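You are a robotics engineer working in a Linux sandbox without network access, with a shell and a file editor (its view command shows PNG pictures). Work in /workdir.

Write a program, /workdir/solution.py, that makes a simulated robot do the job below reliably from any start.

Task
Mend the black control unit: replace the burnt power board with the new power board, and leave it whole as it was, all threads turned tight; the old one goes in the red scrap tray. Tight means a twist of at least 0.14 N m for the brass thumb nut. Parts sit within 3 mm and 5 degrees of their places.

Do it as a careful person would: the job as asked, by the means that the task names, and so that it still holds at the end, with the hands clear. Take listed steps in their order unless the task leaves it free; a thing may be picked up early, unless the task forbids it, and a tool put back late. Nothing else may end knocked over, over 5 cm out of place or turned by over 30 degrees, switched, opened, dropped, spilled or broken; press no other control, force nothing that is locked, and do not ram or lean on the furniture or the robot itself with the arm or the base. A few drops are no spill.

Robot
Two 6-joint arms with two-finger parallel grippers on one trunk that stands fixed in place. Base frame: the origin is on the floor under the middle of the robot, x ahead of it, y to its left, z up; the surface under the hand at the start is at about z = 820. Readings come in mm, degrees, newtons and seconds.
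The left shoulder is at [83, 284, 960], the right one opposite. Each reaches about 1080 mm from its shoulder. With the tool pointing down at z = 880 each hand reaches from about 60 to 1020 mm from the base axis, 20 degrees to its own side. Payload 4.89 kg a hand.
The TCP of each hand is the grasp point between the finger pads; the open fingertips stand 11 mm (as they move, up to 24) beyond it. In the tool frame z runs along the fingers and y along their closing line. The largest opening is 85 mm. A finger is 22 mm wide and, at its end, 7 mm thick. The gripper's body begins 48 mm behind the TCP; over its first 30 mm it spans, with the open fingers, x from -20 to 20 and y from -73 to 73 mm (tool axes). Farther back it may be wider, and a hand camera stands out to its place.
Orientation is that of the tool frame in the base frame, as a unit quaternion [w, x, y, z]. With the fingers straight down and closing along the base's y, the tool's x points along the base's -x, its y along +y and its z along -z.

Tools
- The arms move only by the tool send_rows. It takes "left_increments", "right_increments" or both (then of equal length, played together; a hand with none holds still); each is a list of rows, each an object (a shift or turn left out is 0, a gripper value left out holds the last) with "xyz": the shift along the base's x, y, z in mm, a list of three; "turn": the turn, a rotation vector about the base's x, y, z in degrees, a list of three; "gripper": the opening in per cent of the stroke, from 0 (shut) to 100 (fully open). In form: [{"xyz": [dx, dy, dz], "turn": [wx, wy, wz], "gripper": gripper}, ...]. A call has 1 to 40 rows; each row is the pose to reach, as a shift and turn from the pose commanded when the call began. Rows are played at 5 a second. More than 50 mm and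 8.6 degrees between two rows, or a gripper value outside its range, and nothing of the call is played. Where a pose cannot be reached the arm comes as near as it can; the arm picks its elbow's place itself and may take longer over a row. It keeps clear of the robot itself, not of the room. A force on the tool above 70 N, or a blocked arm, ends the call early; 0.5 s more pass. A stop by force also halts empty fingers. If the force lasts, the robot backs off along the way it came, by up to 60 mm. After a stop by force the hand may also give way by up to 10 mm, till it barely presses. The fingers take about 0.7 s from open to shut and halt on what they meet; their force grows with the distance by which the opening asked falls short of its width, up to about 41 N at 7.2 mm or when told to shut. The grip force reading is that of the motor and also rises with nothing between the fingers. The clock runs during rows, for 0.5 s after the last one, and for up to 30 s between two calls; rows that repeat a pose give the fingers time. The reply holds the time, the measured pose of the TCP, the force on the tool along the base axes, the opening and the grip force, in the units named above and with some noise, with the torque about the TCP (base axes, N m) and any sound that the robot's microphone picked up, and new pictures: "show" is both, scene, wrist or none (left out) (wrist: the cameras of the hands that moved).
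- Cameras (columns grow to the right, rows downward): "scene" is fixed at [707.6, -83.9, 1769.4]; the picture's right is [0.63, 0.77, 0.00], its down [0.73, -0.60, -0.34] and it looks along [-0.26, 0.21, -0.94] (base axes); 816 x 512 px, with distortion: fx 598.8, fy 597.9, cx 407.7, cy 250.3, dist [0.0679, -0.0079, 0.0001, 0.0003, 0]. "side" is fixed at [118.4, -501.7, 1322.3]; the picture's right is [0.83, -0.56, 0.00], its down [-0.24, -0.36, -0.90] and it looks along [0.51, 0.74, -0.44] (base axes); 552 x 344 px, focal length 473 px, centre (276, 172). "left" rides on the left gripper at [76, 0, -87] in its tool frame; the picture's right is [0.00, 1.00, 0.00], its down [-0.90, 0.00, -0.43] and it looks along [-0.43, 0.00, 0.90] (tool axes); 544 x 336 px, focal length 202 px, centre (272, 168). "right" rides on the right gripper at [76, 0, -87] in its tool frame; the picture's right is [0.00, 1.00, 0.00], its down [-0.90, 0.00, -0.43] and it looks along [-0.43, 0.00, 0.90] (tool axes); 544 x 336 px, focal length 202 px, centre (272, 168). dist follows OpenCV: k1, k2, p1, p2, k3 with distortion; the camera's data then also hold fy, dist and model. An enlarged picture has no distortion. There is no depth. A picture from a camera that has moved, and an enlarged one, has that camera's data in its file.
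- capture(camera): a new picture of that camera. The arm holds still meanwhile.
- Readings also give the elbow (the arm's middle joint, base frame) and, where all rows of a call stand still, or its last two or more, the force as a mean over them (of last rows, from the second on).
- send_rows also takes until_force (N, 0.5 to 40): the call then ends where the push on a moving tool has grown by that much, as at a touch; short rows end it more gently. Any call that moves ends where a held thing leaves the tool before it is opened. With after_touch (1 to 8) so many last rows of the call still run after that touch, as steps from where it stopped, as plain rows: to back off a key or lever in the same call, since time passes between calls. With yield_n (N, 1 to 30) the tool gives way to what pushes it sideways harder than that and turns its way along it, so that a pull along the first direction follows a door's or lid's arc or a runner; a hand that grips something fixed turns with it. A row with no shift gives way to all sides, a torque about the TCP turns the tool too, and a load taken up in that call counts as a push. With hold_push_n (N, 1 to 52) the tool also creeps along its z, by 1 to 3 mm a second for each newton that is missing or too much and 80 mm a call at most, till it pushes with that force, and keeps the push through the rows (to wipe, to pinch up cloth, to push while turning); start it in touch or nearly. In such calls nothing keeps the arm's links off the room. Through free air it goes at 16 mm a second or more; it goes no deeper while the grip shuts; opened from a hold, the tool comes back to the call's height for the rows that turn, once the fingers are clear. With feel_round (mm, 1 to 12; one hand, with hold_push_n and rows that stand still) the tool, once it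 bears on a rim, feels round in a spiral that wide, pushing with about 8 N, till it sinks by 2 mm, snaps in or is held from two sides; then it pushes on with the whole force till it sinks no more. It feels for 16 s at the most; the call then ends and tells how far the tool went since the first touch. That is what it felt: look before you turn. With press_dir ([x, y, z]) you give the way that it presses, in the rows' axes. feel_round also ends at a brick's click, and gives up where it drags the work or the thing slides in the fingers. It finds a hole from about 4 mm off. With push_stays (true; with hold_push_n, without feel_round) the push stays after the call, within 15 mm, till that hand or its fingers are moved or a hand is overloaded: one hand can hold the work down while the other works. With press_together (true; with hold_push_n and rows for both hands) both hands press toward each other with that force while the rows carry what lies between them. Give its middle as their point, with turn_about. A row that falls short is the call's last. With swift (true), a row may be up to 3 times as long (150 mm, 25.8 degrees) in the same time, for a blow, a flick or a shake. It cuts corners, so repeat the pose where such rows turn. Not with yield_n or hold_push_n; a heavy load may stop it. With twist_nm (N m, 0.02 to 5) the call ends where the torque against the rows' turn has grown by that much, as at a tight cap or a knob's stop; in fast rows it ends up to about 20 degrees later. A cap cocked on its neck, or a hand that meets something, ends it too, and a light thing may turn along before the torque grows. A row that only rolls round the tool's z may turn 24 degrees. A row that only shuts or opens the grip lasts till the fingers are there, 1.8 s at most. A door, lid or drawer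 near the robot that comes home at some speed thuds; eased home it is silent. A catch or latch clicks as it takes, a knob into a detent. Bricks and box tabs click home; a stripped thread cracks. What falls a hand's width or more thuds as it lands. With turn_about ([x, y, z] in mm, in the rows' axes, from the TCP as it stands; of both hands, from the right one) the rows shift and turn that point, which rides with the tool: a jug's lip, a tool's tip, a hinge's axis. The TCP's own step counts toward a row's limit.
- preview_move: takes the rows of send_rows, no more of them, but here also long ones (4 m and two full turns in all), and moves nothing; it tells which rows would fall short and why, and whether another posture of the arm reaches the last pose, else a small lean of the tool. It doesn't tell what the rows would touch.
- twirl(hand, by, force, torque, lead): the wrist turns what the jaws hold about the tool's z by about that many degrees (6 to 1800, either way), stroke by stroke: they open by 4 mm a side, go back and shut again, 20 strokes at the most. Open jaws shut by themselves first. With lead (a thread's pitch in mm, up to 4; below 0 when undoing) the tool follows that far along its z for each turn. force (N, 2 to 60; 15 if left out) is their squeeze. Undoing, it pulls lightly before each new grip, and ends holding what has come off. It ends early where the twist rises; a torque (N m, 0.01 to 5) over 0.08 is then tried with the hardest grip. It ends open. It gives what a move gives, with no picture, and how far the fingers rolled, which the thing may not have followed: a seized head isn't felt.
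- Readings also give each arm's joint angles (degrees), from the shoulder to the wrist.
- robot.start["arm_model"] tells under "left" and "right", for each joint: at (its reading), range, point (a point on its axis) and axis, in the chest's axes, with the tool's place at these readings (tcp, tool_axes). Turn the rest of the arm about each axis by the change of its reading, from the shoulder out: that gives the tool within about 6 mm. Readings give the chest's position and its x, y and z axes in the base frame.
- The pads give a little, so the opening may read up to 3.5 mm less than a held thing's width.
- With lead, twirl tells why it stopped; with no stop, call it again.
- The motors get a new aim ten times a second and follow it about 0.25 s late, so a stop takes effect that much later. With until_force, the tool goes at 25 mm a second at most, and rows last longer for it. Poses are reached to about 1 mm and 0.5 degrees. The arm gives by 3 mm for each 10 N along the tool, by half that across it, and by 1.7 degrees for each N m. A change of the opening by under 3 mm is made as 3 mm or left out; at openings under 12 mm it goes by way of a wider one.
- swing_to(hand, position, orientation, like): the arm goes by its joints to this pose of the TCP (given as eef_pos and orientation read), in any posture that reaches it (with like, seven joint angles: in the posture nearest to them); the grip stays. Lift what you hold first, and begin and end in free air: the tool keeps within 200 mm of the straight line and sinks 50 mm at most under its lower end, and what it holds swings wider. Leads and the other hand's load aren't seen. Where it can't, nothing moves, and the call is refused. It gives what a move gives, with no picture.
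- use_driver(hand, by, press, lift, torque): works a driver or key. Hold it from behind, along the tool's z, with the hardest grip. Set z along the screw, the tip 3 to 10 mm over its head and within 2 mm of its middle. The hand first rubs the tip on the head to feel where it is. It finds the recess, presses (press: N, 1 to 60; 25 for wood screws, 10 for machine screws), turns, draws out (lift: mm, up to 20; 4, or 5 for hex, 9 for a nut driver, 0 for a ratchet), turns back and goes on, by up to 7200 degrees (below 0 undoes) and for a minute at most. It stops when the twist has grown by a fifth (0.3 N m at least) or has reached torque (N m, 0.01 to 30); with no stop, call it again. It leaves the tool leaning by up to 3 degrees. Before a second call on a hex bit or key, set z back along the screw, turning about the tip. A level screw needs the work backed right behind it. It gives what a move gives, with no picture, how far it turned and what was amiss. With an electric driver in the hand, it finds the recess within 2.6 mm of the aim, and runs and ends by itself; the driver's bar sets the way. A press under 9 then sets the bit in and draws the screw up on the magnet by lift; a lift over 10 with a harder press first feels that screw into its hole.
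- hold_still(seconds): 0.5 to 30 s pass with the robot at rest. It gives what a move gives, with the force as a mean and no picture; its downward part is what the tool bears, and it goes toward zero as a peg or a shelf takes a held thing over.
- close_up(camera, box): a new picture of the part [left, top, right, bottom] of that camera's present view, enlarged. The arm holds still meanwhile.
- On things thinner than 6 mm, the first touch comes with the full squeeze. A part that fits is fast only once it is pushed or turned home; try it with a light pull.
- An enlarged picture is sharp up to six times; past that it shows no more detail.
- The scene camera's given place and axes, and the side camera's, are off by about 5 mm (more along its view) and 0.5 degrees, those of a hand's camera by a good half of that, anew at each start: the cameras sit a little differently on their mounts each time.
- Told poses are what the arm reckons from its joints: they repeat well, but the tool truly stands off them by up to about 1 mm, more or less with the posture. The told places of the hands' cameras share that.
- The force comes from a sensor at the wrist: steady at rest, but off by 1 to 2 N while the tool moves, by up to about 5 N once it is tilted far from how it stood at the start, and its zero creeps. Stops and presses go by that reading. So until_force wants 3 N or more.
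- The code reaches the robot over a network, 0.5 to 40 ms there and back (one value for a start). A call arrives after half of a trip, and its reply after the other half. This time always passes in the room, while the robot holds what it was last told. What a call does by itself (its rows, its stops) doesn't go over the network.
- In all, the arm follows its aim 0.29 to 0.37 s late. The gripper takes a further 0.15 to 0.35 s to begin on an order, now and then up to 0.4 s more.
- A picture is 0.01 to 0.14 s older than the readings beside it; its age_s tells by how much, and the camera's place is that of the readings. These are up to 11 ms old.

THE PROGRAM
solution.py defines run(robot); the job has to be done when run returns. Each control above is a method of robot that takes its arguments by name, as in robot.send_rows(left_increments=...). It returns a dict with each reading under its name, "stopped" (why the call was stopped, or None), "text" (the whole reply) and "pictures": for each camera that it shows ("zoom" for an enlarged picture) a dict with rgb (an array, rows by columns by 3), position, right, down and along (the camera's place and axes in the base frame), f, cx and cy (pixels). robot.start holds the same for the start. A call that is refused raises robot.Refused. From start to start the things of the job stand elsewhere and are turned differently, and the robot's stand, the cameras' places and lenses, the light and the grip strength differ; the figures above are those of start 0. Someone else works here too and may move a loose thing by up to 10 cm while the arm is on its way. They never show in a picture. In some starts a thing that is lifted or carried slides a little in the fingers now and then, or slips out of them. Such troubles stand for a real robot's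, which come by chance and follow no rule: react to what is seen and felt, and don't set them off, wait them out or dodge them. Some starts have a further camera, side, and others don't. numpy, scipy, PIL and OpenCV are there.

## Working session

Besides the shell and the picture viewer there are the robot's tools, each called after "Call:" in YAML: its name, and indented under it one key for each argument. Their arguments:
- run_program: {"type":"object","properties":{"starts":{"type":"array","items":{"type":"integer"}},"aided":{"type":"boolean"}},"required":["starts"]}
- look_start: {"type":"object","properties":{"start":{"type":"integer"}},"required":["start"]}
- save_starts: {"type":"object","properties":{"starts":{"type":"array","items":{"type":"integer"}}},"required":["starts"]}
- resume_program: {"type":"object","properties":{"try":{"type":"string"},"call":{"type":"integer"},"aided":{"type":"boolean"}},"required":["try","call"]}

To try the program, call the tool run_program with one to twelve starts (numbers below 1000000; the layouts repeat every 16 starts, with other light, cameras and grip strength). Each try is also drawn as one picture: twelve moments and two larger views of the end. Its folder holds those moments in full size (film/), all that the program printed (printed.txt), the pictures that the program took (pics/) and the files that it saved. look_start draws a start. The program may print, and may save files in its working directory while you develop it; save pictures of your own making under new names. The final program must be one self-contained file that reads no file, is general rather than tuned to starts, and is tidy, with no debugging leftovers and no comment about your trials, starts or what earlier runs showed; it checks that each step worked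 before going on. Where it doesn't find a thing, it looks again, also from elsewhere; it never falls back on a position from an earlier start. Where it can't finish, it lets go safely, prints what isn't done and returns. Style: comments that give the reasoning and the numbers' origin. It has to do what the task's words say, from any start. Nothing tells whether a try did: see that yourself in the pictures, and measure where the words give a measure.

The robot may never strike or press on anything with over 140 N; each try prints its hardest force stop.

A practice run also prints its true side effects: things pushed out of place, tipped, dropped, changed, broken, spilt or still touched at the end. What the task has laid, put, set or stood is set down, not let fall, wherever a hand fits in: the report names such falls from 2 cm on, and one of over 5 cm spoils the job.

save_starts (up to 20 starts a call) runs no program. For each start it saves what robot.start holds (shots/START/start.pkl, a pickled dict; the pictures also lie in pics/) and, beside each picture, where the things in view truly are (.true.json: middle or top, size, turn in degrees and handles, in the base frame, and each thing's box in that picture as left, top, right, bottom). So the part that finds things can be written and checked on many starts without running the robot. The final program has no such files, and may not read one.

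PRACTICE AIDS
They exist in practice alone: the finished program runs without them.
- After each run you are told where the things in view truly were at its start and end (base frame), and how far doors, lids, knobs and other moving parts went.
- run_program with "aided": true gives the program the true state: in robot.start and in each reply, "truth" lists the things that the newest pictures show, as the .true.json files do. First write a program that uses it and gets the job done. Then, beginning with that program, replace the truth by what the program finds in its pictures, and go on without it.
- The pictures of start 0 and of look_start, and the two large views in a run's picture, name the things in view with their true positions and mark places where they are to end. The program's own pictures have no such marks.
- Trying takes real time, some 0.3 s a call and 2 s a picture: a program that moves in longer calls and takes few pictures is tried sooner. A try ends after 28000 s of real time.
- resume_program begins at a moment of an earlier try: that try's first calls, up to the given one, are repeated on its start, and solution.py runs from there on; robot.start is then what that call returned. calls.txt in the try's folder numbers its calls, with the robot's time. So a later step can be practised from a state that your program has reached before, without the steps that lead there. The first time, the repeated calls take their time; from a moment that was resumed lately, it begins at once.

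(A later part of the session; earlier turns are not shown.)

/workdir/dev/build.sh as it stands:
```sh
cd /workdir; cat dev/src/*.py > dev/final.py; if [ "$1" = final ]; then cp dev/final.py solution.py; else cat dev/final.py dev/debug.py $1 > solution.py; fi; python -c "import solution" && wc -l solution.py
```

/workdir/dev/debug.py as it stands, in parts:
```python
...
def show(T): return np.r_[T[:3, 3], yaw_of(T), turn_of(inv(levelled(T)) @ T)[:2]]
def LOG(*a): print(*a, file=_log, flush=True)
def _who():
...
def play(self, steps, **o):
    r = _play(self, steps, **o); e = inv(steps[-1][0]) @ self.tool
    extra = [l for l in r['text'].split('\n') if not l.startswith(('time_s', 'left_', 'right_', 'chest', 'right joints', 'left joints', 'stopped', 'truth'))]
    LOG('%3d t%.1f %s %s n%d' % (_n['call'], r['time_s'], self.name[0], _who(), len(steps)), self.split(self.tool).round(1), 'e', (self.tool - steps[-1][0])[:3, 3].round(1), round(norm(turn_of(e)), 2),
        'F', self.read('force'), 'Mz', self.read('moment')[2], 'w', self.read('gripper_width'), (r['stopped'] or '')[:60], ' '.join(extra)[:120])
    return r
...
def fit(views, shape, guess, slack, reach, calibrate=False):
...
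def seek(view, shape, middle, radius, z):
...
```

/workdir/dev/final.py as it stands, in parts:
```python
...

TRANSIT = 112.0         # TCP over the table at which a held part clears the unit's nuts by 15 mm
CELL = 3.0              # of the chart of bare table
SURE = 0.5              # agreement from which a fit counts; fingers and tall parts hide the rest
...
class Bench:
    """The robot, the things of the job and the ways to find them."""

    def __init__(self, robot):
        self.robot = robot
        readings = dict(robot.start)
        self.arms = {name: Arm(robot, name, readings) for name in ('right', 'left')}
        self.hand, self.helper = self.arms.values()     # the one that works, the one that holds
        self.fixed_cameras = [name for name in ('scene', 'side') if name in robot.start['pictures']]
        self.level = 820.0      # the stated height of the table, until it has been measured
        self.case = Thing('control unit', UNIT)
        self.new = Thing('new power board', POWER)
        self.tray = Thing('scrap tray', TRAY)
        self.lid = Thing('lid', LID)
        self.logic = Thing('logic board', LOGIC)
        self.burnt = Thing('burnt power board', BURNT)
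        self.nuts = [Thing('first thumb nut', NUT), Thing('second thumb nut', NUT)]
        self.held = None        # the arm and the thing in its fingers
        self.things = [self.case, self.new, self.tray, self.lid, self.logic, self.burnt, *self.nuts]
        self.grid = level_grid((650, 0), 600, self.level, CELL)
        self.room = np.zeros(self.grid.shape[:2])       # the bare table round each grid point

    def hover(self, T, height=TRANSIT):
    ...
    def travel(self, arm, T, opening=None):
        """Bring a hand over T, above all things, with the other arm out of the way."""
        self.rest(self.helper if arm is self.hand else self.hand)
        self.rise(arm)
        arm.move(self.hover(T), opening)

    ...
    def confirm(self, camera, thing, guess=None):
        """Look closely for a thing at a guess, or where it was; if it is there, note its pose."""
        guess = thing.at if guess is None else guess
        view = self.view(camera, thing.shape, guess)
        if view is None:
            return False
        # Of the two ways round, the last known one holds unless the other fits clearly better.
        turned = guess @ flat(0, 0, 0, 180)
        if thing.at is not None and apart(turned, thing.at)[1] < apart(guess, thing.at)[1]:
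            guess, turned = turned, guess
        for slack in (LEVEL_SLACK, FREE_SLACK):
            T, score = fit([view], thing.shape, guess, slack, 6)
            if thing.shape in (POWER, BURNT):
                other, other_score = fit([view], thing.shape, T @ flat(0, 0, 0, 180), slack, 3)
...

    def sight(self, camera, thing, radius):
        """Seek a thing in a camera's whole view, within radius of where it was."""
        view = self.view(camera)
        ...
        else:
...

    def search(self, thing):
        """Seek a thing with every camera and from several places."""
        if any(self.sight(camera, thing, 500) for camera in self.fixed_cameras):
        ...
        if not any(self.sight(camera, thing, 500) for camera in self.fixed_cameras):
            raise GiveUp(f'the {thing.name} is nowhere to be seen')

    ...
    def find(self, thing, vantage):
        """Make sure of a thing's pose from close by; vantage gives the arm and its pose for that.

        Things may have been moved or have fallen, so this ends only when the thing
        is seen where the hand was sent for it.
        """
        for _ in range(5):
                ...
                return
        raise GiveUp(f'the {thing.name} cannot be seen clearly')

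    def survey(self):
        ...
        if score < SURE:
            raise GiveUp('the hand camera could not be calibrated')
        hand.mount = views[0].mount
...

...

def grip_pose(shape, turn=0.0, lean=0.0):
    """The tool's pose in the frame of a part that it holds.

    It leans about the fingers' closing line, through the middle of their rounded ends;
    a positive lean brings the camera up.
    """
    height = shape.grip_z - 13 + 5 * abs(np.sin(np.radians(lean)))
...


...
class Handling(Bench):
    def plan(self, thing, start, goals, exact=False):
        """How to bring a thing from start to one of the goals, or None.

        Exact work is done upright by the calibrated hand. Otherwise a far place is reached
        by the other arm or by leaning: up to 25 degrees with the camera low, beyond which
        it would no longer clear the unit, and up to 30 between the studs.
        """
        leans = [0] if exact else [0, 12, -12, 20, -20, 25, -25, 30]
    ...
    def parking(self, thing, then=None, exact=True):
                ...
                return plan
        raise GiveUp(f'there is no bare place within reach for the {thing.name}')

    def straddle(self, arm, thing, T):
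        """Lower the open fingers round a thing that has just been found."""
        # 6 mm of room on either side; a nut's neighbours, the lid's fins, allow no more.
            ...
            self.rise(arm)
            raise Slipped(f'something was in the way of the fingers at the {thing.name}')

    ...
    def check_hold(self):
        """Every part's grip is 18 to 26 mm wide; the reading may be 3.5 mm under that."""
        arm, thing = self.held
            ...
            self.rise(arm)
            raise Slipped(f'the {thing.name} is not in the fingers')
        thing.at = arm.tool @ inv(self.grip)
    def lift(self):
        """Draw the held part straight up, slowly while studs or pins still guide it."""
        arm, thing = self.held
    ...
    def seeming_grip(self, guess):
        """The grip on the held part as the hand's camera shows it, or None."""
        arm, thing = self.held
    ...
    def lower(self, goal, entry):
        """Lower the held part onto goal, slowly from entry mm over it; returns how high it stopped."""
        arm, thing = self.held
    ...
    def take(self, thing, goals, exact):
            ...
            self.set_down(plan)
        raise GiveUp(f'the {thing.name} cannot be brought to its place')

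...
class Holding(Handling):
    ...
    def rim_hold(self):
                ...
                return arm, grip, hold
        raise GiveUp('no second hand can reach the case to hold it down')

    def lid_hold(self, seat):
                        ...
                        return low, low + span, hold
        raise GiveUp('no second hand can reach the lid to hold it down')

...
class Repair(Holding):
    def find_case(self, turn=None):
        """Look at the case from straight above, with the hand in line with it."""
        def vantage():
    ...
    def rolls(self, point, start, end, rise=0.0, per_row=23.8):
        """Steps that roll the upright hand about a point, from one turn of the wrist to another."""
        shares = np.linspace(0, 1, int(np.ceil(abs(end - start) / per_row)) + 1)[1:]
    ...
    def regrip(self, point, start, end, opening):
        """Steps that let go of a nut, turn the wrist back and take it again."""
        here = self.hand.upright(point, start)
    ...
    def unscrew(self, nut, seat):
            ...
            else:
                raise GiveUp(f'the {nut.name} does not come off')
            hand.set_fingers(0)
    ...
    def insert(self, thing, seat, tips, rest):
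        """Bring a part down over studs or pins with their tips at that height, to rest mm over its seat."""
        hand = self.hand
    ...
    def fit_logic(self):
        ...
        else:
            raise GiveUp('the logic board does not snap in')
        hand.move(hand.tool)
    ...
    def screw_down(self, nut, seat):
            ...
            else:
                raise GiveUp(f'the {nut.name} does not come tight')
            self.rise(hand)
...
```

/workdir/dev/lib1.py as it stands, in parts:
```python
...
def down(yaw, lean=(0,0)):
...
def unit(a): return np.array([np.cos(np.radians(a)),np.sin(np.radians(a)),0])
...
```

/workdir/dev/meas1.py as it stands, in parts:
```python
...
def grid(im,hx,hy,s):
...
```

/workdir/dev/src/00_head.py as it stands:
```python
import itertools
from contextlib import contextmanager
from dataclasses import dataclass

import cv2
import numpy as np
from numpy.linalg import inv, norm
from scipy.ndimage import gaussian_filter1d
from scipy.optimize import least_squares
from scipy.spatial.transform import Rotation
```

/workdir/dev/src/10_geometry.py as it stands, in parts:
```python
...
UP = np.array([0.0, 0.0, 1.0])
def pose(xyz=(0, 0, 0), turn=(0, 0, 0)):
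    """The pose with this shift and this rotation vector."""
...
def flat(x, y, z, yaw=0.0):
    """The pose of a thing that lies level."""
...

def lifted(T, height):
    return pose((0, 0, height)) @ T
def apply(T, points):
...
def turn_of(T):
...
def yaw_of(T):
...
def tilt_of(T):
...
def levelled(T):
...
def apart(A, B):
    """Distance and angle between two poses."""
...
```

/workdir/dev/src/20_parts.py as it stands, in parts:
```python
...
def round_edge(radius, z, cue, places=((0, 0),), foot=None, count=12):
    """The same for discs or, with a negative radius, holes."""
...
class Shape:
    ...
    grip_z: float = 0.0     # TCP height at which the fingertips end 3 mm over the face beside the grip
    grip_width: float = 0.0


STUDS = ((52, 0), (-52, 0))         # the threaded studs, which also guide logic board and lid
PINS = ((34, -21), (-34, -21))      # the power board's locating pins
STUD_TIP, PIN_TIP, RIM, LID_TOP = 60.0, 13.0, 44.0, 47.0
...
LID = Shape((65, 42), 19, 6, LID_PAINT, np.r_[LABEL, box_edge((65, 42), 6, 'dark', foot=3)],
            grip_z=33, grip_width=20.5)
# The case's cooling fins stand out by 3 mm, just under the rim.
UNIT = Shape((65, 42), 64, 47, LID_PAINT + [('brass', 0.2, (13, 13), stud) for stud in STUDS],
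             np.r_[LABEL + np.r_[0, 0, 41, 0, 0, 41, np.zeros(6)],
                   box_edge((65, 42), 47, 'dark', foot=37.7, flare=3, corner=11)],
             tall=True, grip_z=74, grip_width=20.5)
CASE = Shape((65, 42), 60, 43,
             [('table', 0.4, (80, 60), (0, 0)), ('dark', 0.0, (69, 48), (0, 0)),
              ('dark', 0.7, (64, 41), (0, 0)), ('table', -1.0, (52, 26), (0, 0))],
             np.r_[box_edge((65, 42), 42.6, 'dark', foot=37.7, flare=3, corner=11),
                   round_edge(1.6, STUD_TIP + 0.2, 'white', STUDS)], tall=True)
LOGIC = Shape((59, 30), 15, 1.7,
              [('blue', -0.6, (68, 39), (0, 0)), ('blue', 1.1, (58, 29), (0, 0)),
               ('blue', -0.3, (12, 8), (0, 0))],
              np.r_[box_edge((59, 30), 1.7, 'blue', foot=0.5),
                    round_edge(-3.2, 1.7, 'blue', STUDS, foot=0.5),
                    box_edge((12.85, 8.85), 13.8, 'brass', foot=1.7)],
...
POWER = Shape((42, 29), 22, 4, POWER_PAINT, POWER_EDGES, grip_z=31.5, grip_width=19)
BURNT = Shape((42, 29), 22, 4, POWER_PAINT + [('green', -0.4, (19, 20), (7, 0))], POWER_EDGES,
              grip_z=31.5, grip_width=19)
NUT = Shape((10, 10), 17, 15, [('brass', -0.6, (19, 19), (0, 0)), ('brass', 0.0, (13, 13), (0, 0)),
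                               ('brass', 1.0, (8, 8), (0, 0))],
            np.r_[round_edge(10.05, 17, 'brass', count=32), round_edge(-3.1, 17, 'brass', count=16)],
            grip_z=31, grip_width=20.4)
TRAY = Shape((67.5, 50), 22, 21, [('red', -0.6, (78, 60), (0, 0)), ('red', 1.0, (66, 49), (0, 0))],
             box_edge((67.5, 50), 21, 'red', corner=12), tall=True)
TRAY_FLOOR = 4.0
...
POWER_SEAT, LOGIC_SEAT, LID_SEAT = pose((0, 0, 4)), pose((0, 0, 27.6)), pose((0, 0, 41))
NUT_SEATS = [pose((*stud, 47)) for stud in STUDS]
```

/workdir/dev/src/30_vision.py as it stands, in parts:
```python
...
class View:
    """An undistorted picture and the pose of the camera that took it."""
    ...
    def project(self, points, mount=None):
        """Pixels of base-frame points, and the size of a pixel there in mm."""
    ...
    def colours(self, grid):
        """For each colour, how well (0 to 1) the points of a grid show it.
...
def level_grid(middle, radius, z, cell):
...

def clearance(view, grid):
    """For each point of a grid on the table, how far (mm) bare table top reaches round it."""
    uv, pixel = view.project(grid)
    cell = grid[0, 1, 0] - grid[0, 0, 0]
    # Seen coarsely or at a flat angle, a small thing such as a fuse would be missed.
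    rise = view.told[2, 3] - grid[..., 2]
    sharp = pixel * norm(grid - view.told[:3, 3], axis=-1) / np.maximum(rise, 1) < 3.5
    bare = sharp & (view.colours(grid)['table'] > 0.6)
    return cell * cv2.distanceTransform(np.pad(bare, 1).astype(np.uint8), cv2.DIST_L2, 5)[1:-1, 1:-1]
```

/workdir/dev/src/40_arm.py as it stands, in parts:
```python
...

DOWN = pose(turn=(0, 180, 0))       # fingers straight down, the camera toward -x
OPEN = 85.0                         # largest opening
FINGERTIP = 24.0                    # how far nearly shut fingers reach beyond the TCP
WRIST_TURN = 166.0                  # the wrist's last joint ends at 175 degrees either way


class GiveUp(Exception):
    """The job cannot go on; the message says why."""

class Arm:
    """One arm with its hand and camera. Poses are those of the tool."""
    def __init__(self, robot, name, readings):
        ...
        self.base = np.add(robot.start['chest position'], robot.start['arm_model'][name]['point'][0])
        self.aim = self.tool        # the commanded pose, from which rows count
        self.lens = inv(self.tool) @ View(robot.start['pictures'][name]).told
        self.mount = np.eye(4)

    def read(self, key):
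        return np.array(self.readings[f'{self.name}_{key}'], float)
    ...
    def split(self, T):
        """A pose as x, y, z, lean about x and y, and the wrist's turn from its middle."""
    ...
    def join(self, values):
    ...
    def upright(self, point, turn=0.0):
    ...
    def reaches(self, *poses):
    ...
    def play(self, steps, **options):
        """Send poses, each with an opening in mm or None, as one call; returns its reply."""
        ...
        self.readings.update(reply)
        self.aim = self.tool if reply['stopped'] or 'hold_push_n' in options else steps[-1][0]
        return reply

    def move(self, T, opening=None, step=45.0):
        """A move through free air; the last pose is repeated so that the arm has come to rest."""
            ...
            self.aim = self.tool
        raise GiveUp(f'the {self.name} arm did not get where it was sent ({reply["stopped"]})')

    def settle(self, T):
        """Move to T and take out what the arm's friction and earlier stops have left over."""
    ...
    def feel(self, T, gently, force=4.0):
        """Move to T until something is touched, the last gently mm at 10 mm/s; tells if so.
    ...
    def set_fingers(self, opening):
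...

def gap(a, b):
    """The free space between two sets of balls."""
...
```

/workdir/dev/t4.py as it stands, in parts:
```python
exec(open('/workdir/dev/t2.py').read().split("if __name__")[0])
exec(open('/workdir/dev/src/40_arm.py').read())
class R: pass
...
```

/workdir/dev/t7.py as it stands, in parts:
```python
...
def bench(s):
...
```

```bash
cd /workdir/dev; cp -r src src_v18; python - <<'E'
import re
def sub(f,a,b):
    p='src/'+f; s=open(p).read(); assert s.count(a)==1,(f,a,s.count(a)); open(p,'w').write(s.replace(a,b))
sub('20_parts.py',"    grip_width: float = 0.0\n","    grip_width: float = 0.0\n    margin: tuple = (0, 0)  # room on the table that it needs beyond its half length and width\n")
sub('20_parts.py',"# The case's cooling fins stand out by 3 mm, just under the rim.","# The case's cooling fins stand out by 3 mm just under the rim, its connectors by 13 mm at one end.")
sub('20_parts.py',"tall=True, grip_z=74, grip_width=20.5)","tall=True, grip_z=74, grip_width=20.5, margin=(13, 4))")
sub('20_parts.py',"round_edge(1.6, STUD_TIP + 0.2, 'white', STUDS)], tall=True)","round_edge(1.6, STUD_TIP + 0.2, 'white', STUDS)], tall=True, margin=(13, 4))")
sub('20_parts.py',"grip_z=31, grip_width=20.4)","grip_z=31, grip_width=20.4, margin=(22, 22))       # room for the fingers' knuckles")
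sub('30_vision.py','''def clearance(view, grid):
    """For each point of a grid on the table, how far (mm) bare table top reaches round it."""
    uv, pixel = view.project(grid)
    cell = grid[0, 1, 0] - grid[0, 0, 0]
    # Seen coarsely or at a flat angle, a small thing such as a fuse would be missed.
    rise = view.told[2, 3] - grid[..., 2]
    sharp = pixel * norm(grid - view.told[:3, 3], axis=-1) / np.maximum(rise, 1) < 3.5
    bare = sharp & (view.colours(grid)['table'] > 0.6)
    return cell * cv2.distanceTransform(np.pad(bare, 1).astype(np.uint8), cv2.DIST_L2, 5)[1:-1, 1:-1]
''','''def bare_table(view, grid):
    """Which points of a grid on the table, with their neighbours, show bare table top."""
    # Seen coarsely or at a flat angle, a small thing such as a fuse would be missed.
    way = view.told[:3, 3] - grid
    sharp = view.project(grid)[1] * norm(way, axis=-1) / np.maximum(way[..., 2], 1) < 3.5
    return binary_erosion(sharp & (view.colours(grid)['table'] > 0.6))
''')
sub('00_head.py',"from scipy.ndimage import gaussian_filter1d","from scipy.ndimage import binary_erosion, distance_transform_edt, gaussian_filter1d")
sub('40_arm.py',"FINGERTIP = 24.0                    # how far nearly shut fingers reach beyond the TCP\n","FINGERTIP = 24.0                    # how far nearly shut fingers reach beyond the TCP\nREACH = 895.0                       # of an upright hand from its arm's base, by the links below\n")
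sub('40_arm.py','''class GiveUp(Exception):
    """The job cannot go on; the message says why."""''','''class Setback(Exception):
    """A step has not worked; the message says why."""''')
sub('40_arm.py',"        self.mount = np.eye(4)\n","        self.mount = np.eye(4)\n        self.emptied = None         # where the fingers were when something last left them\n")
sub('40_arm.py',"        self.aim = self.tool if reply['stopped'] or 'hold_push_n' in options else steps[-1][0]\n","        self.aim = self.tool if reply['stopped'] or 'hold_push_n' in options else steps[-1][0]\n        if 'held thing' in (reply['stopped'] or ''):\n            self.emptied = self.tool\n")
sub('40_arm.py',"raise GiveUp(f'the {self.name} arm","raise Setback(f'the {self.name} arm")
E
cat > src/50_eyes.py <<'E'


# ----------------------------------------------------------------------------
# Keeping track of the things on the bench.
# ----------------------------------------------------------------------------

TRANSIT = 112.0         # TCP over the table at which a held part clears the unit's nuts by 15 mm
CELL = 3.0              # of the chart of bare table
LEVEL_SLACK = (5, 5, 0.2, 0.05, 0.05, 5)    # a part that lies flat on a known support
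FREE_SLACK = (5, 5, 6, 5, 5, 5)             # one that may lie on anything
HELD_SLACK = (4, 1.5, 2, 1, 4, 1)           # the pads let a part slide and tip only in their plane


@dataclass(eq=False)
class Thing:
    name: str
    shape: Shape
    seat: np.ndarray = None     # its place in the case
    mounted: bool = False       # whether it sits there
    at: np.ndarray = None       # its pose where it last rested


class Bench:
    """The robot, the things of the job and the ways to find them."""

    def __init__(self, robot):
        self.robot = robot
        readings = dict(robot.start)
        self.arms = {name: Arm(robot, name, readings) for name in ('right', 'left')}
        self.hand, self.helper = self.arms.values()     # the one that works, the one that holds
        self.fixed_cameras = [name for name in ('scene', 'side') if name in robot.start['pictures']]
        self.case = Thing('control unit', UNIT)
        self.tray = Thing('scrap tray', TRAY)
        self.new = Thing('new power board', POWER, POWER_SEAT)
        self.burnt = Thing('burnt power board', BURNT, POWER_SEAT, True)
        self.logic = Thing('logic board', LOGIC, LOGIC_SEAT, True)
        self.lid = Thing('lid', LID, LID_SEAT, True)
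        self.nuts = [Thing(f'{which} thumb nut', NUT, seat, True)
                     for which, seat in zip(('first', 'second'), NUT_SEATS)]
        self.things = [self.case, self.tray, self.new, self.burnt, self.logic, self.lid, *self.nuts]
        self.grid = level_grid((650, 0), 600, TABLE, CELL)
        self.bare = np.zeros(self.grid.shape[:2], bool)     # table with at most those things on it

    def note(self, thing, T):
        """Record a thing's pose; the parts in the case go with it."""
        thing.at = T
        for part in self.things:
            if thing is self.case and part.mounted:
                part.at = T @ part.seat

    def rise(self, arm):
        if is_low(arm):
            arm.move(hover(arm.aim), step=25)

    def rest(self, arm):
        if apart(arm.aim, arm.home)[0] > 10:
            self.rise(arm)
            arm.move(arm.home)

    def travel(self, arm, T, opening=None):
        """Bring a hand over T, above all things, with the other arm out of the way."""
        self.rest(self.helper if arm is self.hand else self.hand)
        self.rise(arm)
        arm.move(hover(T), opening)

    def view(self, camera, shape=None, T=None):
        """A new picture of all that a camera sees, or of a part at T: None if that is out of view."""
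        frame = View(self.robot.start['pictures'][camera])
        if camera in self.arms:
            arm = self.arms[camera]
            frame.told, frame.mount = arm.tool @ arm.lens, arm.mount
        size = np.array(frame.rgb.shape[1::-1])
        low, high = np.zeros(2), size
        if shape:
            x, y = np.add(shape.half, 12)
            corners = list(itertools.product((-x, x), (-y, y), (shape.face, shape.height)))
            uv = frame.project(apply(T, corners))[0]
            middle = (uv.min(axis=0) + uv.max(axis=0)) / 2
            if not frame.holds(middle):
                return None
            half = np.maximum(uv.max(axis=0) - middle, size / 12)    # sharp up to six times
            low, high = np.maximum(middle - half, 0), np.minimum(middle + half, size)
        reply = self.robot.close_up(camera=camera, box=[int(edge) for edge in (*low, *high)])
        return View(reply['pictures']['zoom'], frame.mount)

    def confirm(self, camera, thing, guess=None, sure=0.5):
        """Look closely for a thing at a guess, or where it was; if it is there, note its pose.

        Fingers and tall parts may hide up to half of its edges. The case and the tray
        stand flat; a part may also lie aslant, unless it fits well as it was guessed.
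        """
        guess = thing.at if guess is None else guess
        view = self.view(camera, thing.shape, guess)
        if view is None:
            return False
        tries = [(LEVEL_SLACK, sure + 0.1), (FREE_SLACK, sure)]
        for slack, least in [(LEVEL_SLACK, sure)] if thing.shape.tall else tries:
            T, score = fit([view], thing.shape, guess, slack, 6)
            if thing.shape in (POWER, BURNT):
                other, other_score = fit([view], thing.shape, T @ HALF_TURN, slack, 3)
                if other_score > score + 0.05:
                    T, score = other, other_score
            if score > least:
                self.note(thing, T)
                return True
        return False

    def sight(self, camera, thing, radius):
        """Seek a thing in a camera's whole view, within radius of where it was."""
        view = self.view(camera)
        middle, heights = (700, 0), [TABLE]
        if thing.at is not None:
            middle = thing.at[:2, 3]
            if not thing.shape.tall:    # a fallen part may lie on another, in the case or on top of it
                heights += [TABLE + 25, TABLE + 50]
        twins = [other.at for other in self.things if other is not thing and other.at is not None
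                 and other.shape.half == thing.shape.half and thing.shape in (NUT, POWER, BURNT)]
        guesses = sum((seek(view, thing.shape, middle, radius, z) for z in heights), [])
        guesses = [T for _, T in sorted(guesses, key=lambda guess: -guess[0])
                   if all(norm((T - twin)[:2, 3]) > thing.shape.half[1] * 1.5 for twin in twins)]
        for guess in guesses[:4]:
            # Only the lid's label tells from afar which way round a thing lies;
            # the others are taken to have turned by less than a quarter.
            if thing.at is not None and thing.shape not in (LID, UNIT) and apart(guess, thing.at)[1] > 90:
                guess = guess @ HALF_TURN
            if self.confirm(camera, thing, guess):
                return True
        return False

    def lookout(self, place, turn, height=210, arms=None):
        """An arm and its pose high over a place, or as near to that as one reaches."""
        point = np.r_[place[:2], TABLE + height]
        for back, arm in itertools.product(range(0, 900, 10), arms or self.arms.values()):
            way = (arm.base + (400, 0, 0) - point) * (1, 1, 0)
            T = arm.upright(point + back * way / norm(way), turn)
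            if arm.reaches(T):
                return arm, T
        raise Setback('no camera gets over the place')

    def overlook(self, thing):
        """A lookout on a thing; where the hand stops short, its camera is turned to the far side."""
        arm, T = self.lookout(thing.at[:, 3], 0, 160)
        if norm((T - thing.at)[:2, 3]) > 25:
            return self.lookout(thing.at[:, 3], 160)
        return arm, T

    def search(self, thing):
        """Seek a thing with every camera and from several places."""
        if any(self.sight(camera, thing, 500) for camera in self.fixed_cameras):
            return
        places = [(550, -200), (800, -150), (750, 100), (450, 50)]
        if thing.at is not None:
            places.insert(0, thing.at[:2, 3])
        for place in places:
            for turn in (0, 110, -110):
                arm, T = self.lookout(place, turn)
                self.travel(arm, T, OPEN)
                if self.sight(arm.name, thing, 400):
                    return
            self.rest(arm)
            if any(self.sight(camera, thing, 500) for camera in self.fixed_cameras):
                return
        raise Setback(f'the {thing.name} is nowhere to be seen')

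    def find(self, thing, vantage=None):
        """Make sure of a thing's pose from close by; vantage gives the arm and its pose for that.

        Things may have been moved or have fallen, so this ends only when the thing
        is seen where the hand was sent for it. Returns the arm.
        """
        for _ in range(5):
            arm, T = vantage() if vantage else self.overlook(thing)
            self.travel(arm, T, OPEN)
            expected = thing.at
            if not (self.confirm(arm.name, thing) or self.sight(arm.name, thing, 130)):
                self.search(thing)
            elif max(apart(expected, thing.at)) < 12:
                return arm
        raise Setback(f'the {thing.name} cannot be seen clearly')

    def locate(self, thing):
        """Find a part that has fallen. Its height follows from lines of sight from two sides."""
        across, ends = [], []
        for turn in (-80, 80):
            arm = self.find(thing, lambda: self.lookout(thing.at[:, 3], turn, 150))
            top = apply(thing.at, (0, 0, thing.shape.face))
            way = top - (arm.tool @ arm.lens)[:3, 3]
            across.append(np.eye(3) - np.outer(way, way) / (way @ way))
            ends.append(across[-1] @ top)
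        T = pose(np.linalg.solve(sum(across), sum(ends)) - top) @ thing.at
        # A slant that raises its end by under a millimetre is within the fit's error.
        if np.radians(tilt_of(T)) * thing.shape.half[0] < 1.2:
            T = flat(*T[:2, 3], TABLE if T[2, 3] < TABLE + 3 else T[2, 3], yaw_of(T))
        self.note(thing, T)

    def survey(self):
        """Find the things of the job and chart the bare table round the unit."""
        self.rest(self.helper)
        for thing in (self.case, self.new, self.tray):
            self.search(thing)
            self.bare |= self.footprint(thing, 8)
        self.find(self.case)
        self.bare |= self.footprint(self.case, 15)      # the 15 mm take in its shadow
        for turn in (-120, 0, 120):
            self.travel(*self.lookout(self.case.at[:, 3], turn, arms=[self.hand]), OPEN)
            self.bare |= bare_table(self.view(self.hand.name), self.grid)
        self.bare |= bare_table(self.view('scene'), self.grid)

    def calibrate(self):
        """Find how the working hand's camera really sits.

        Only its true mount makes the unit stand at one place from all sides and heights.
        """
        hand, case = self.hand, self.case
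        self.find(case, lambda: self.lookout(case.at[:, 3], 120, arms=[hand]))
        views = []
        for height, turn in ((210, 120), (210, 0), (210, -120), (TRANSIT, -120), (TRANSIT, 0), (TRANSIT, 120)):
            self.travel(*self.lookout(case.at[:, 3], turn, height, [hand]))
            views.append(self.view(hand.name, UNIT, case.at))
        views = [view for view in views if view]
        T, score = fit(views, UNIT, case.at, LEVEL_SLACK, 8, calibrate=True)
        if score < 0.6:
            raise Setback('the hand camera could not be calibrated')
        hand.mount = views[0].mount
        self.note(case, T)

    def footprint(self, thing, margin=0, T=None):
        """The points of the chart that a thing covers."""
        local = apply(inv(levelled(thing.at if T is None else T)), self.grid)[..., :2]
        return np.all(abs(local) < np.add(thing.shape.half, thing.shape.margin) + margin, axis=-1)

    def room(self, bare, points):
        """How far the marked part of the chart reaches round each of the points."""
        distance = CELL * distance_transform_edt(np.pad(bare, 1))
        cells = np.rint((points[..., 1::-1] - self.grid[0, 0, 1::-1]) / CELL).astype(int) + 1
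        return distance[tuple(np.moveaxis(np.clip(cells, 0, len(distance) - 1), -1, 0))]

    def spots(self, thing, arms, cost):
        """Poses on bare table for a thing that the arms reach, place by place in order of cost."""
        free = self.bare.copy()
        for other in self.things:
            if other.at is not None and other is not thing and not other.mounted:
                free &= ~self.footprint(other)
        x, y = np.add(thing.shape.half, thing.shape.margin)
        room = self.room(free, self.grid)
        fitting = room > y + 9
        for arm in arms:
            fitting &= norm(self.grid[..., :2] - arm.base[:2], axis=-1) < REACH
        # A place well away from edges and clutter is worth a longer way, but
        # the nuts leave such places to the larger parts.
        cost = np.where(fitting, cost - (0 if thing.shape is NUT else 1.5) * np.minimum(room, 90), np.inf)
        probes = [(*xy, 0) for xy in itertools.product(np.linspace(-x, x, 13), np.linspace(-y, y, 8))]
        while np.isfinite(cost.min()):
            point = self.grid[np.unravel_index(cost.argmin(), cost.shape)]
            cost[norm(self.grid - point, axis=-1) < 14] = np.inf
            poses = [flat(*point, yaw) for yaw in range(0, 360, 15)]
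            clear = self.room(free, np.array([apply(T, probes) for T in poses])).min(axis=1) > 8
            if clear.any():
                yield list(itertools.compress(poses, clear))
E
cat > src/60_handling.py <<'E'


# ----------------------------------------------------------------------------
# Picking up, carrying and putting down.
# ----------------------------------------------------------------------------

def grip_pose(shape, turn=0.0, lean=0.0):
    """The tool's pose in the frame of a part that it holds.

    It leans about the fingers' closing line, through the middle of their last 22 mm, and
    rises by what their corners then dip; a positive lean brings the camera up.
    """
    height = shape.grip_z - 13 + 5 * abs(np.sin(np.radians(lean)))
    return flat(0, 0, height, turn) @ pose(turn=(0, lean, 0)) @ pose((0, 0, 13)) @ DOWN


def play_for(thing):
    """By how much the fingers stand wider than a thing; beside a nut, the lid's fins are in the way."""
    return 7.0 if thing.shape is NUT and thing.mounted else 11.5


@dataclass
class Plan:
    arm: Arm
    grip: np.ndarray
    goal: np.ndarray


@dataclass
class Load:
    """A thing in the fingers."""
    arm: Arm
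    thing: Thing
    grip: np.ndarray            # the tool's pose in its frame
    seeming: np.ndarray = None  # the same as the hand's camera showed it


class Handling(Bench):

    def __init__(self, robot):
        super().__init__(robot)
        self.load = None
        self.stray = None       # a part that got away and has yet to be seen to

    def route(self, arm, start, grips, goals):
        """Of the grips and goals that an arm reaches, the pair with the least rolling, or None."""
        options = []
        now = arm.split(arm.aim)[5]
        for grip, goal in itertools.product(grips, goals):
            first, last = arm.split(start @ grip)[5], arm.split(goal @ grip)[5]
            cost = abs(first - now) + abs(last - first) + 10 * max(0, abs(last) - 150, abs(first) - 150)
            options.append((cost, Plan(arm, grip, goal)))
        for _, plan in sorted(options, key=lambda option: option[0])[:30]:
            if arm.reaches(plan.goal @ plan.grip, hover(plan.goal @ plan.grip)):
                return plan
        return None

    def plan(self, thing, start, goals, exact=False):
        """How to bring a thing from start to one of the goals, or None.

        Exact work is done upright by the calibrated hand. Otherwise a far place is reached
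        by the other arm or by leaning: up to 25 degrees with the camera low, beyond which
        it would no longer clear the unit, and up to 30 between the studs.
        """
        leans = [0] if exact else [0, 12, -12, 20, -20, 25, -25, 30]
        if not exact and norm((start - self.case.at)[:2, 3]) > 60:
            leans.append(40)
        turns = range(0, 360, 30) if thing.shape is NUT else (0, 180)
        for lean, arm in itertools.product(leans, [self.hand] if exact else self.arms.values()):
            grips = [grip_pose(thing.shape, turn, lean) for turn in turns]
            grips = [grip for grip in grips if arm.reaches(start @ grip, hover(start @ grip))]
            plan = self.route(arm, start, grips, goals)
            if plan:
                return plan
        return None

    def parking(self, thing):
        """A plan that takes a thing to bare table near the unit, where the working hand reaches it."""
        load = self.load
        arms = [self.hand, load.arm] if load else [self.hand]
        distance = norm(self.grid - self.case.at[:3, 3], axis=-1)
        for goals in self.spots(thing, arms, distance):
            if load:
                plan = self.route(load.arm, load.arm.aim @ inv(load.grip), [load.grip], goals)
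            else:
                plan = self.plan(thing, thing.at, goals)
            if plan:
                return plan
        raise Setback(f'there is no bare place within reach for the {thing.name}')

    def straddle(self, arm, thing, T):
        """Lower the open fingers round a thing that has just been found."""
        # Lengthwise, only the logic board is ever taken; its grip is 26 mm long.
        crosswise = abs((inv(thing.at) @ T)[1, 1]) > 0.5 or thing.shape is NUT
        arm.move(hover(T), (thing.shape.grip_width if crosswise else 26) + play_for(thing))
        above = lifted(T, 18)       # the fingertips are still over the thing's top
        blocked = arm.aim[2, 3] > above[2, 3] + 3 and arm.feel(above, 0)
        if blocked or arm.feel(T, 8) or apart(arm.tool, T)[0] > 3:
            raise Setback(f'something was in the way of the fingers at the {thing.name}')

    def grasp(self, arm, thing, grip):
        """Take hold of a thing that has just been found, and see that it sits in the fingers as meant."""
        self.straddle(arm, thing, thing.at @ grip)
        arm.set_fingers(0)
        grip = inv(thing.at) @ arm.tool
        self.load = load = Load(arm, thing, grip @ pose((0, inv(grip)[1, 3], 0)))     # the fingers centre it
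        arm.emptied = None
        self.check_hold()
        load.seeming = self.seeming_grip(load.grip)
        if load.seeming is not None and self.slide(load.grip, load.seeming) > 4.5:
            self.load = None
            raise Setback(f'the {thing.name} had shifted before it was gripped')

    def check_hold(self):
        """Every part's grip is 18 to 26 mm wide; the reading may be 3.5 mm under that."""
        arm, thing, grip = self.load.arm, self.load.thing, self.load.grip
        if not 14 < arm.read('gripper_width') < 30:
            self.load, self.stray = None, thing
            T = (arm.tool if arm.emptied is None else arm.emptied) @ inv(grip)
            if norm((T - thing.at)[:2, 3]) > 15:
                self.note(thing, flat(*T[:2, 3], TABLE, yaw_of(T)))
            raise Setback(f'the {thing.name} is not in the fingers')

    def lift(self):
        """Draw the held part straight up, slowly while studs or pins still guide it."""
        arm = self.load.arm
        self.load.thing.mounted = False
        arm.move(lifted(arm.aim, min(35, TABLE + TRANSIT - arm.aim[2, 3])), step=6)
        self.check_hold()
        self.rise(arm)
        self.check_hold()

    def seeming_grip(self, guess):
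        """The grip on the held part as the hand's camera shows it, or None."""
        arm, shape = self.load.arm, self.load.thing.shape
        view = self.view(arm.name, shape, arm.tool @ inv(guess))
        tool = view.told @ inv(arm.lens)
        # The slack is given in the tool's axes.
        slack = np.r_[abs(guess[:3, :3]) @ HELD_SLACK[:3], abs(guess[:3, :3]) @ HELD_SLACK[3:]]
        fits = []
        for reach in (4, 10):
            fits.append(fit([view], shape, tool @ inv(guess), slack, reach))
            if fits[-1][1] > 0.55:
                break
        T, score = max(fits, key=lambda found: found[1])
        return inv(T) @ tool if score > 0.3 else None       # the fingers hide up to half of it

    def slide(self, before, now):
        """How far the held part shifts across the camera's line of sight from one grip to another."""
        top = (0, 0, self.load.thing.shape.face)
        shift = apply(inv(now), top) - apply(inv(before), top)
        sight = apply(inv(before), top) - self.load.arm.lens[:3, 3]
        return norm(np.cross(shift, sight)) / norm(sight)

    def carry(self, goal):
        """Bring the held part over goal, and follow it if it has slid in the fingers.

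        This close, the camera is off by 1 to 2 mm, more than a part is known to from
        its pick. So only the change in the picture since then counts.
        """
        load = self.load
        self.travel(load.arm, goal @ load.grip)
        self.check_hold()
        before = load.grip if load.seeming is None else load.seeming
        now = self.seeming_grip(before)
        if now is not None and (self.slide(before, now) > 0.8 or apart(before, now)[1] > 2):
            load.grip, load.seeming = now @ inv(before) @ load.grip, now

    def height_over(self, goal):
        return (self.load.arm.tool @ inv(self.load.grip) - goal)[2, 3]

    def lower(self, goal, entry):
        """Lower the held part onto goal, slowly from entry mm over it; returns how high it stopped."""
        arm, T = self.load.arm, goal @ self.load.grip
        start = lifted(T, min(entry + 5, TABLE + TRANSIT - T[2, 3]))
        arm.move(hover(T))
        if arm.aim[2, 3] < start[2, 3] + 12 or not arm.feel(lifted(start, 4), 0):
            arm.settle(start)
            arm.feel(lifted(T, -6), entry + 11)
        self.check_hold()
        return self.height_over(goal)

    def release(self, T):
        """Let go of the held part, which rests at T."""
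        arm, thing = self.load.arm, self.load.thing
        arm.set_fingers(arm.read('gripper_width') + play_for(thing))
        self.load = None
        self.note(thing, T)
        self.rise(arm)

    def set_down(self, goal):
        """Set the held part down on the table or in the tray, and see where it has come to rest."""
        arm, thing = self.load.arm, self.load.thing
        self.carry(goal)
        if abs(self.lower(goal, 3)) > 3.5:
            self.bare &= ~self.footprint(thing, T=goal)
            raise Setback(f'the {thing.name} did not come down on its place')
        self.release(goal)
        self.find(thing, lambda: (arm, arm.aim))

    def park(self):
        self.set_down(self.parking(self.load.thing).goal)

    def fetch(self, thing, planner):
        """Find a thing, plan its way and pick it up; returns its goal."""
        plans = []

        def vantage():
            plans.append(planner())
            return plans[-1].arm, thing.at @ plans[-1].grip

        self.find(thing, vantage)
        self.grasp(plans[-1].arm, thing, plans[-1].grip)
        self.lift()
        return plans[-1].goal

    def take(self, thing, goals, exact):
        """Pick a thing up so that it can be brought to one of the goals; returns that goal.

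        If no single grip serves both places, it is first set down nearer.
        """
        for _ in range(4):
            goal = self.fetch(thing, lambda: self.plan(thing, thing.at, goals, exact) or self.parking(thing))
            if any(goal is wanted for wanted in goals):
                return goal
            self.set_down(goal)
        raise Setback(f'the {thing.name} cannot be brought to its place')

    def sits(self, thing):
        """Whether a part was last seen in its seat or, a nut, on the start of its thread."""
        if thing.seat is None:
            return False
        T = inv(self.case.at @ thing.seat) @ thing.at
        if thing.shape is NUT:
            return norm(T[:2, 3]) < 3 and T[2, 3] < NUT_REST + 4 and tilt_of(T) < 8
        return max(apart(T, np.eye(4))) < 3

    def let_go(self):
        """Take both hands off whatever they touch, unless it hangs in their fingers."""
        if self.load and self.load.thing.mounted:
            self.load = None
        for arm in self.arms.values():
            if is_low(arm) and not (self.load and self.load.arm is arm):
                arm.set_fingers(min(arm.read('gripper_width') + 7, OPEN))
            self.rise(arm)

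    def recover(self):
        """After a setback, bring every part to rest either in its seat or flat on the table."""
        self.let_go()
        thing = self.stray
        if thing and not self.load:
            thing.mounted = False
            self.locate(thing)
            thing.mounted = self.sits(thing)
            if not thing.mounted and (thing.at[2, 3] > TABLE + 1 or tilt_of(thing.at) > 0.5):
                self.fetch(thing, lambda: self.parking(thing))
        if self.load:
            self.park()
        self.stray = None

    def persist(self, step, *arguments):
        """Do a step, and do it again from a tidy bench if it does not work."""
        for attempt in range(ATTEMPTS):
            try:
                if attempt:
                    self.recover()
                return step(*arguments)
            except Setback as setback:
                if attempt == ATTEMPTS - 1:
                    raise
                print(f'Trying again: {setback}.')
E
cat > src/65_holding.py <<'E'


# ----------------------------------------------------------------------------
# Holding the case down. It weighs 5 N and slides easily: the logic board's plug
# would lift it, and a nut would spin it from about 0.1 N m on.
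# ----------------------------------------------------------------------------

ELBOW_ROOM = 12.0       # least gap between the two arms' balls


@dataclass
class Hold:
    arm: Arm
    at: np.ndarray
    opening: float
    balls: np.ndarray
    clutter: float      # how far the arm dips into the 100 mm that unknown things may stand up
    way: list = None    # poses that lead there from the arm's home


class Holding(Handling):

    def holds(self, arm, poses, opening, case):
        """Those of the poses that an arm reaches while it stays above tray and parts (22 mm)."""
        poses = list(filter(arm.reaches, poses))
        balls = np.reshape([arm.balls(T, opening) for T in poses], (-1, len(arm.balls(arm.home, 0)), 4))
        height = balls[..., 2] - balls[..., 3] - TABLE
        beside = norm(balls[..., :2] - case[:2, 3], axis=-1) > 110
        unknown = beside & (self.room(self.bare, balls) < balls[..., 3])
        clutter = np.max(100 - height, axis=1, where=unknown, initial=0)
        return [Hold(arm, T, opening, balls[i], clutter[i]) for i, T in enumerate(poses) if height[i].min() > 27]

    def best_hold(self, holds, busy):
        """The first of the holds that clear the clutter and the other arm's balls best, or None."""
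        options = [(gap(hold.balls, busy), hold) for hold in holds]
        options = [(round((hold.clutter - min(space, 25)) / 5), hold)
                   for space, hold in options if space > ELBOW_ROOM]
        for _, hold in sorted(options, key=lambda option: option[0])[:12]:
            arm, T = hold.arm, hold.at
            near = lifted(T @ pose((0, 0, -70)), 25)
            back = T[:3, 2] * (-1, -1, 0) / norm(T[:2, 2])
            # To pass under the other arm's wrist, the hand may have to come in low from farther off.
            for outer in ([], [pose(120 * back) @ near], [pose(240 * back) @ near]):
                hold.way = outer + [near, lifted(T, 10)]
                path = [P for ends in zip([arm.home] + hold.way, hold.way) for P in arm.path(*ends)]
                if all(arm.reaches(P) and gap(arm.balls(P, hold.opening), busy) > ELBOW_ROOM for P in path):
                    return hold
        return None

    def rim_hold(self, case):
        """The arm and grip that draw the logic board out, and the hold that goes with them, or None.

        The other hand comes in along the case, leaning by 50 degrees, and rests a fingertip
        on either long rim: an opening of 74 mm puts the pads' middles over them.
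        """
        for (arm, other), turn, end in itertools.product(
                itertools.permutations(self.arms.values()), (180, 90, 270), (0, 180)):
            grip = grip_pose(LOGIC, end + turn)
            T = case @ LOGIC_SEAT @ grip
            rest = case @ flat(0, 0, 0, end) @ pose((-48, 0, RIM + 19), (0, -50, 0)) @ DOWN
            if arm.reaches(T, hover(T)):
                hold = self.best_hold(self.holds(other, [rest], 74, case), arm.balls(T, 18))
                if hold:
                    return arm, grip, hold
        return None

    def lid_hold(self, case, seat):
        """The range that the wrist can turn a nut through, and the hold that goes with it, or None.

        The shut fingers press on the flat of the lid between its fins and its edge, best
        far from the nut. Their lowest corner lies about 9 mm off the middle of their end.
        """
        poses = []
        toward_nut = case if seat[0, 3] > 0 else case @ HALF_TURN
        for x, lean, swing, roll in itertools.product(
                (-48, -20, 5), (40, 50), sorted(range(-150, 151, 15), key=abs), (90, -90, 0, 180)):
            end = flat(x, np.copysign(26, -swing), LID_TOP + 9 * np.sin(np.radians(lean)), swing)
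            poses.append(toward_nut @ end @ pose(turn=(0, -lean, 0)) @ flat(0, 0, FINGERTIP, roll) @ DOWN)
        holds = self.holds(self.helper, poses, 0, case)
        point = apply(case @ seat, (0, 0, NUT.grip_z))
        # Long strokes save time, but keeping out of the clutter comes first.
        for clutter, span in itertools.product((10, 100), (2 * WRIST_TURN, 220, 110)):
            for low in np.arange(-WRIST_TURN, WRIST_TURN - span + 1, 55):
                work = [self.hand.upright(point, turn) for turn in np.linspace(low, low + span, int(span / 25))]
                work += [hover(T) for T in work]
                if self.hand.reaches(*work):
                    busy = np.concatenate([self.hand.balls(T, 28) for T in work])
                    hold = self.best_hold([hold for hold in holds if hold.clutter < clutter], busy)
                    if hold:
                        return low, low + span, hold
        return None

    def workable(self, case):
        """Whether both hands can work on a unit that stands there, with 6 mm of reach to spare."""
        case = pose((6, 0, 0)) @ case
        return self.rim_hold(case) and all(self.lid_hold(case, seat) for seat in NUT_SEATS)

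    @contextmanager
    def holding(self, hold):
        """Keep the case pressed down with about 15 N."""
        arm, passed = hold.arm, []
        try:
            for T in hold.way[:-1]:
                passed.append(T)
                arm.move(T, hold.opening)
            passed.append(hold.way[-1])
            zero = arm.read('force')[2]
            if (arm.feel(hold.way[-1], 0, 6) or not arm.feel(lifted(hold.at, -8), 18)
                    or arm.tool[2, 3] > hold.at[2, 3] + 5):
                raise Setback('the second hand did not meet the case where it should')
            for _ in range(4):
                missing = 15 - (arm.read('force')[2] - zero)
                if missing > 2:     # the arm gives by about 0.3 mm a newton
                    arm.play([(lifted(arm.aim, -0.3 * missing * share), None) for share in (0.5, 1, 1)])
            yield
        finally:
            for T in reversed(passed):
                arm.move(T, step=5 if T is hold.way[-1] else 45)
            self.rest(arm)
E
cat > src/70_repair.py <<'E'


# ----------------------------------------------------------------------------
# The repair. Each step starts from what it finds, so that it can be tried again.
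# ----------------------------------------------------------------------------

PITCH = 1.0             # of the studs' thread
TURNS = 6.1             # from the thread's start to the lid
TIGHT = 0.14            # N m, as the task says


class Repair(Holding):

    def __init__(self, robot):
        super().__init__(robot)
        self.origin = None      # where the unit stood, if it had to be brought nearer

    def find_case(self):
        """Look at the case from straight above, with the hand in line with it."""
        def vantage():
            hand = self.hand
            options = [self.case.at @ flat(0, 0, TRANSIT, end) @ DOWN for end in (0, 180)]
            options = [T for T in options if hand.reaches(T)]
            if not options:
                return self.overlook(self.case)
            return hand, min(options, key=lambda T: abs(hand.split(T)[5] - hand.split(hand.aim)[5]))

        self.case.shape = UNIT if self.lid.mounted else CASE
        self.find(self.case, vantage)

    def bring_near(self):
        """If the two arms cannot work on the unit where it stands, carry it to where they can."""
        case = self.case

        def planner():
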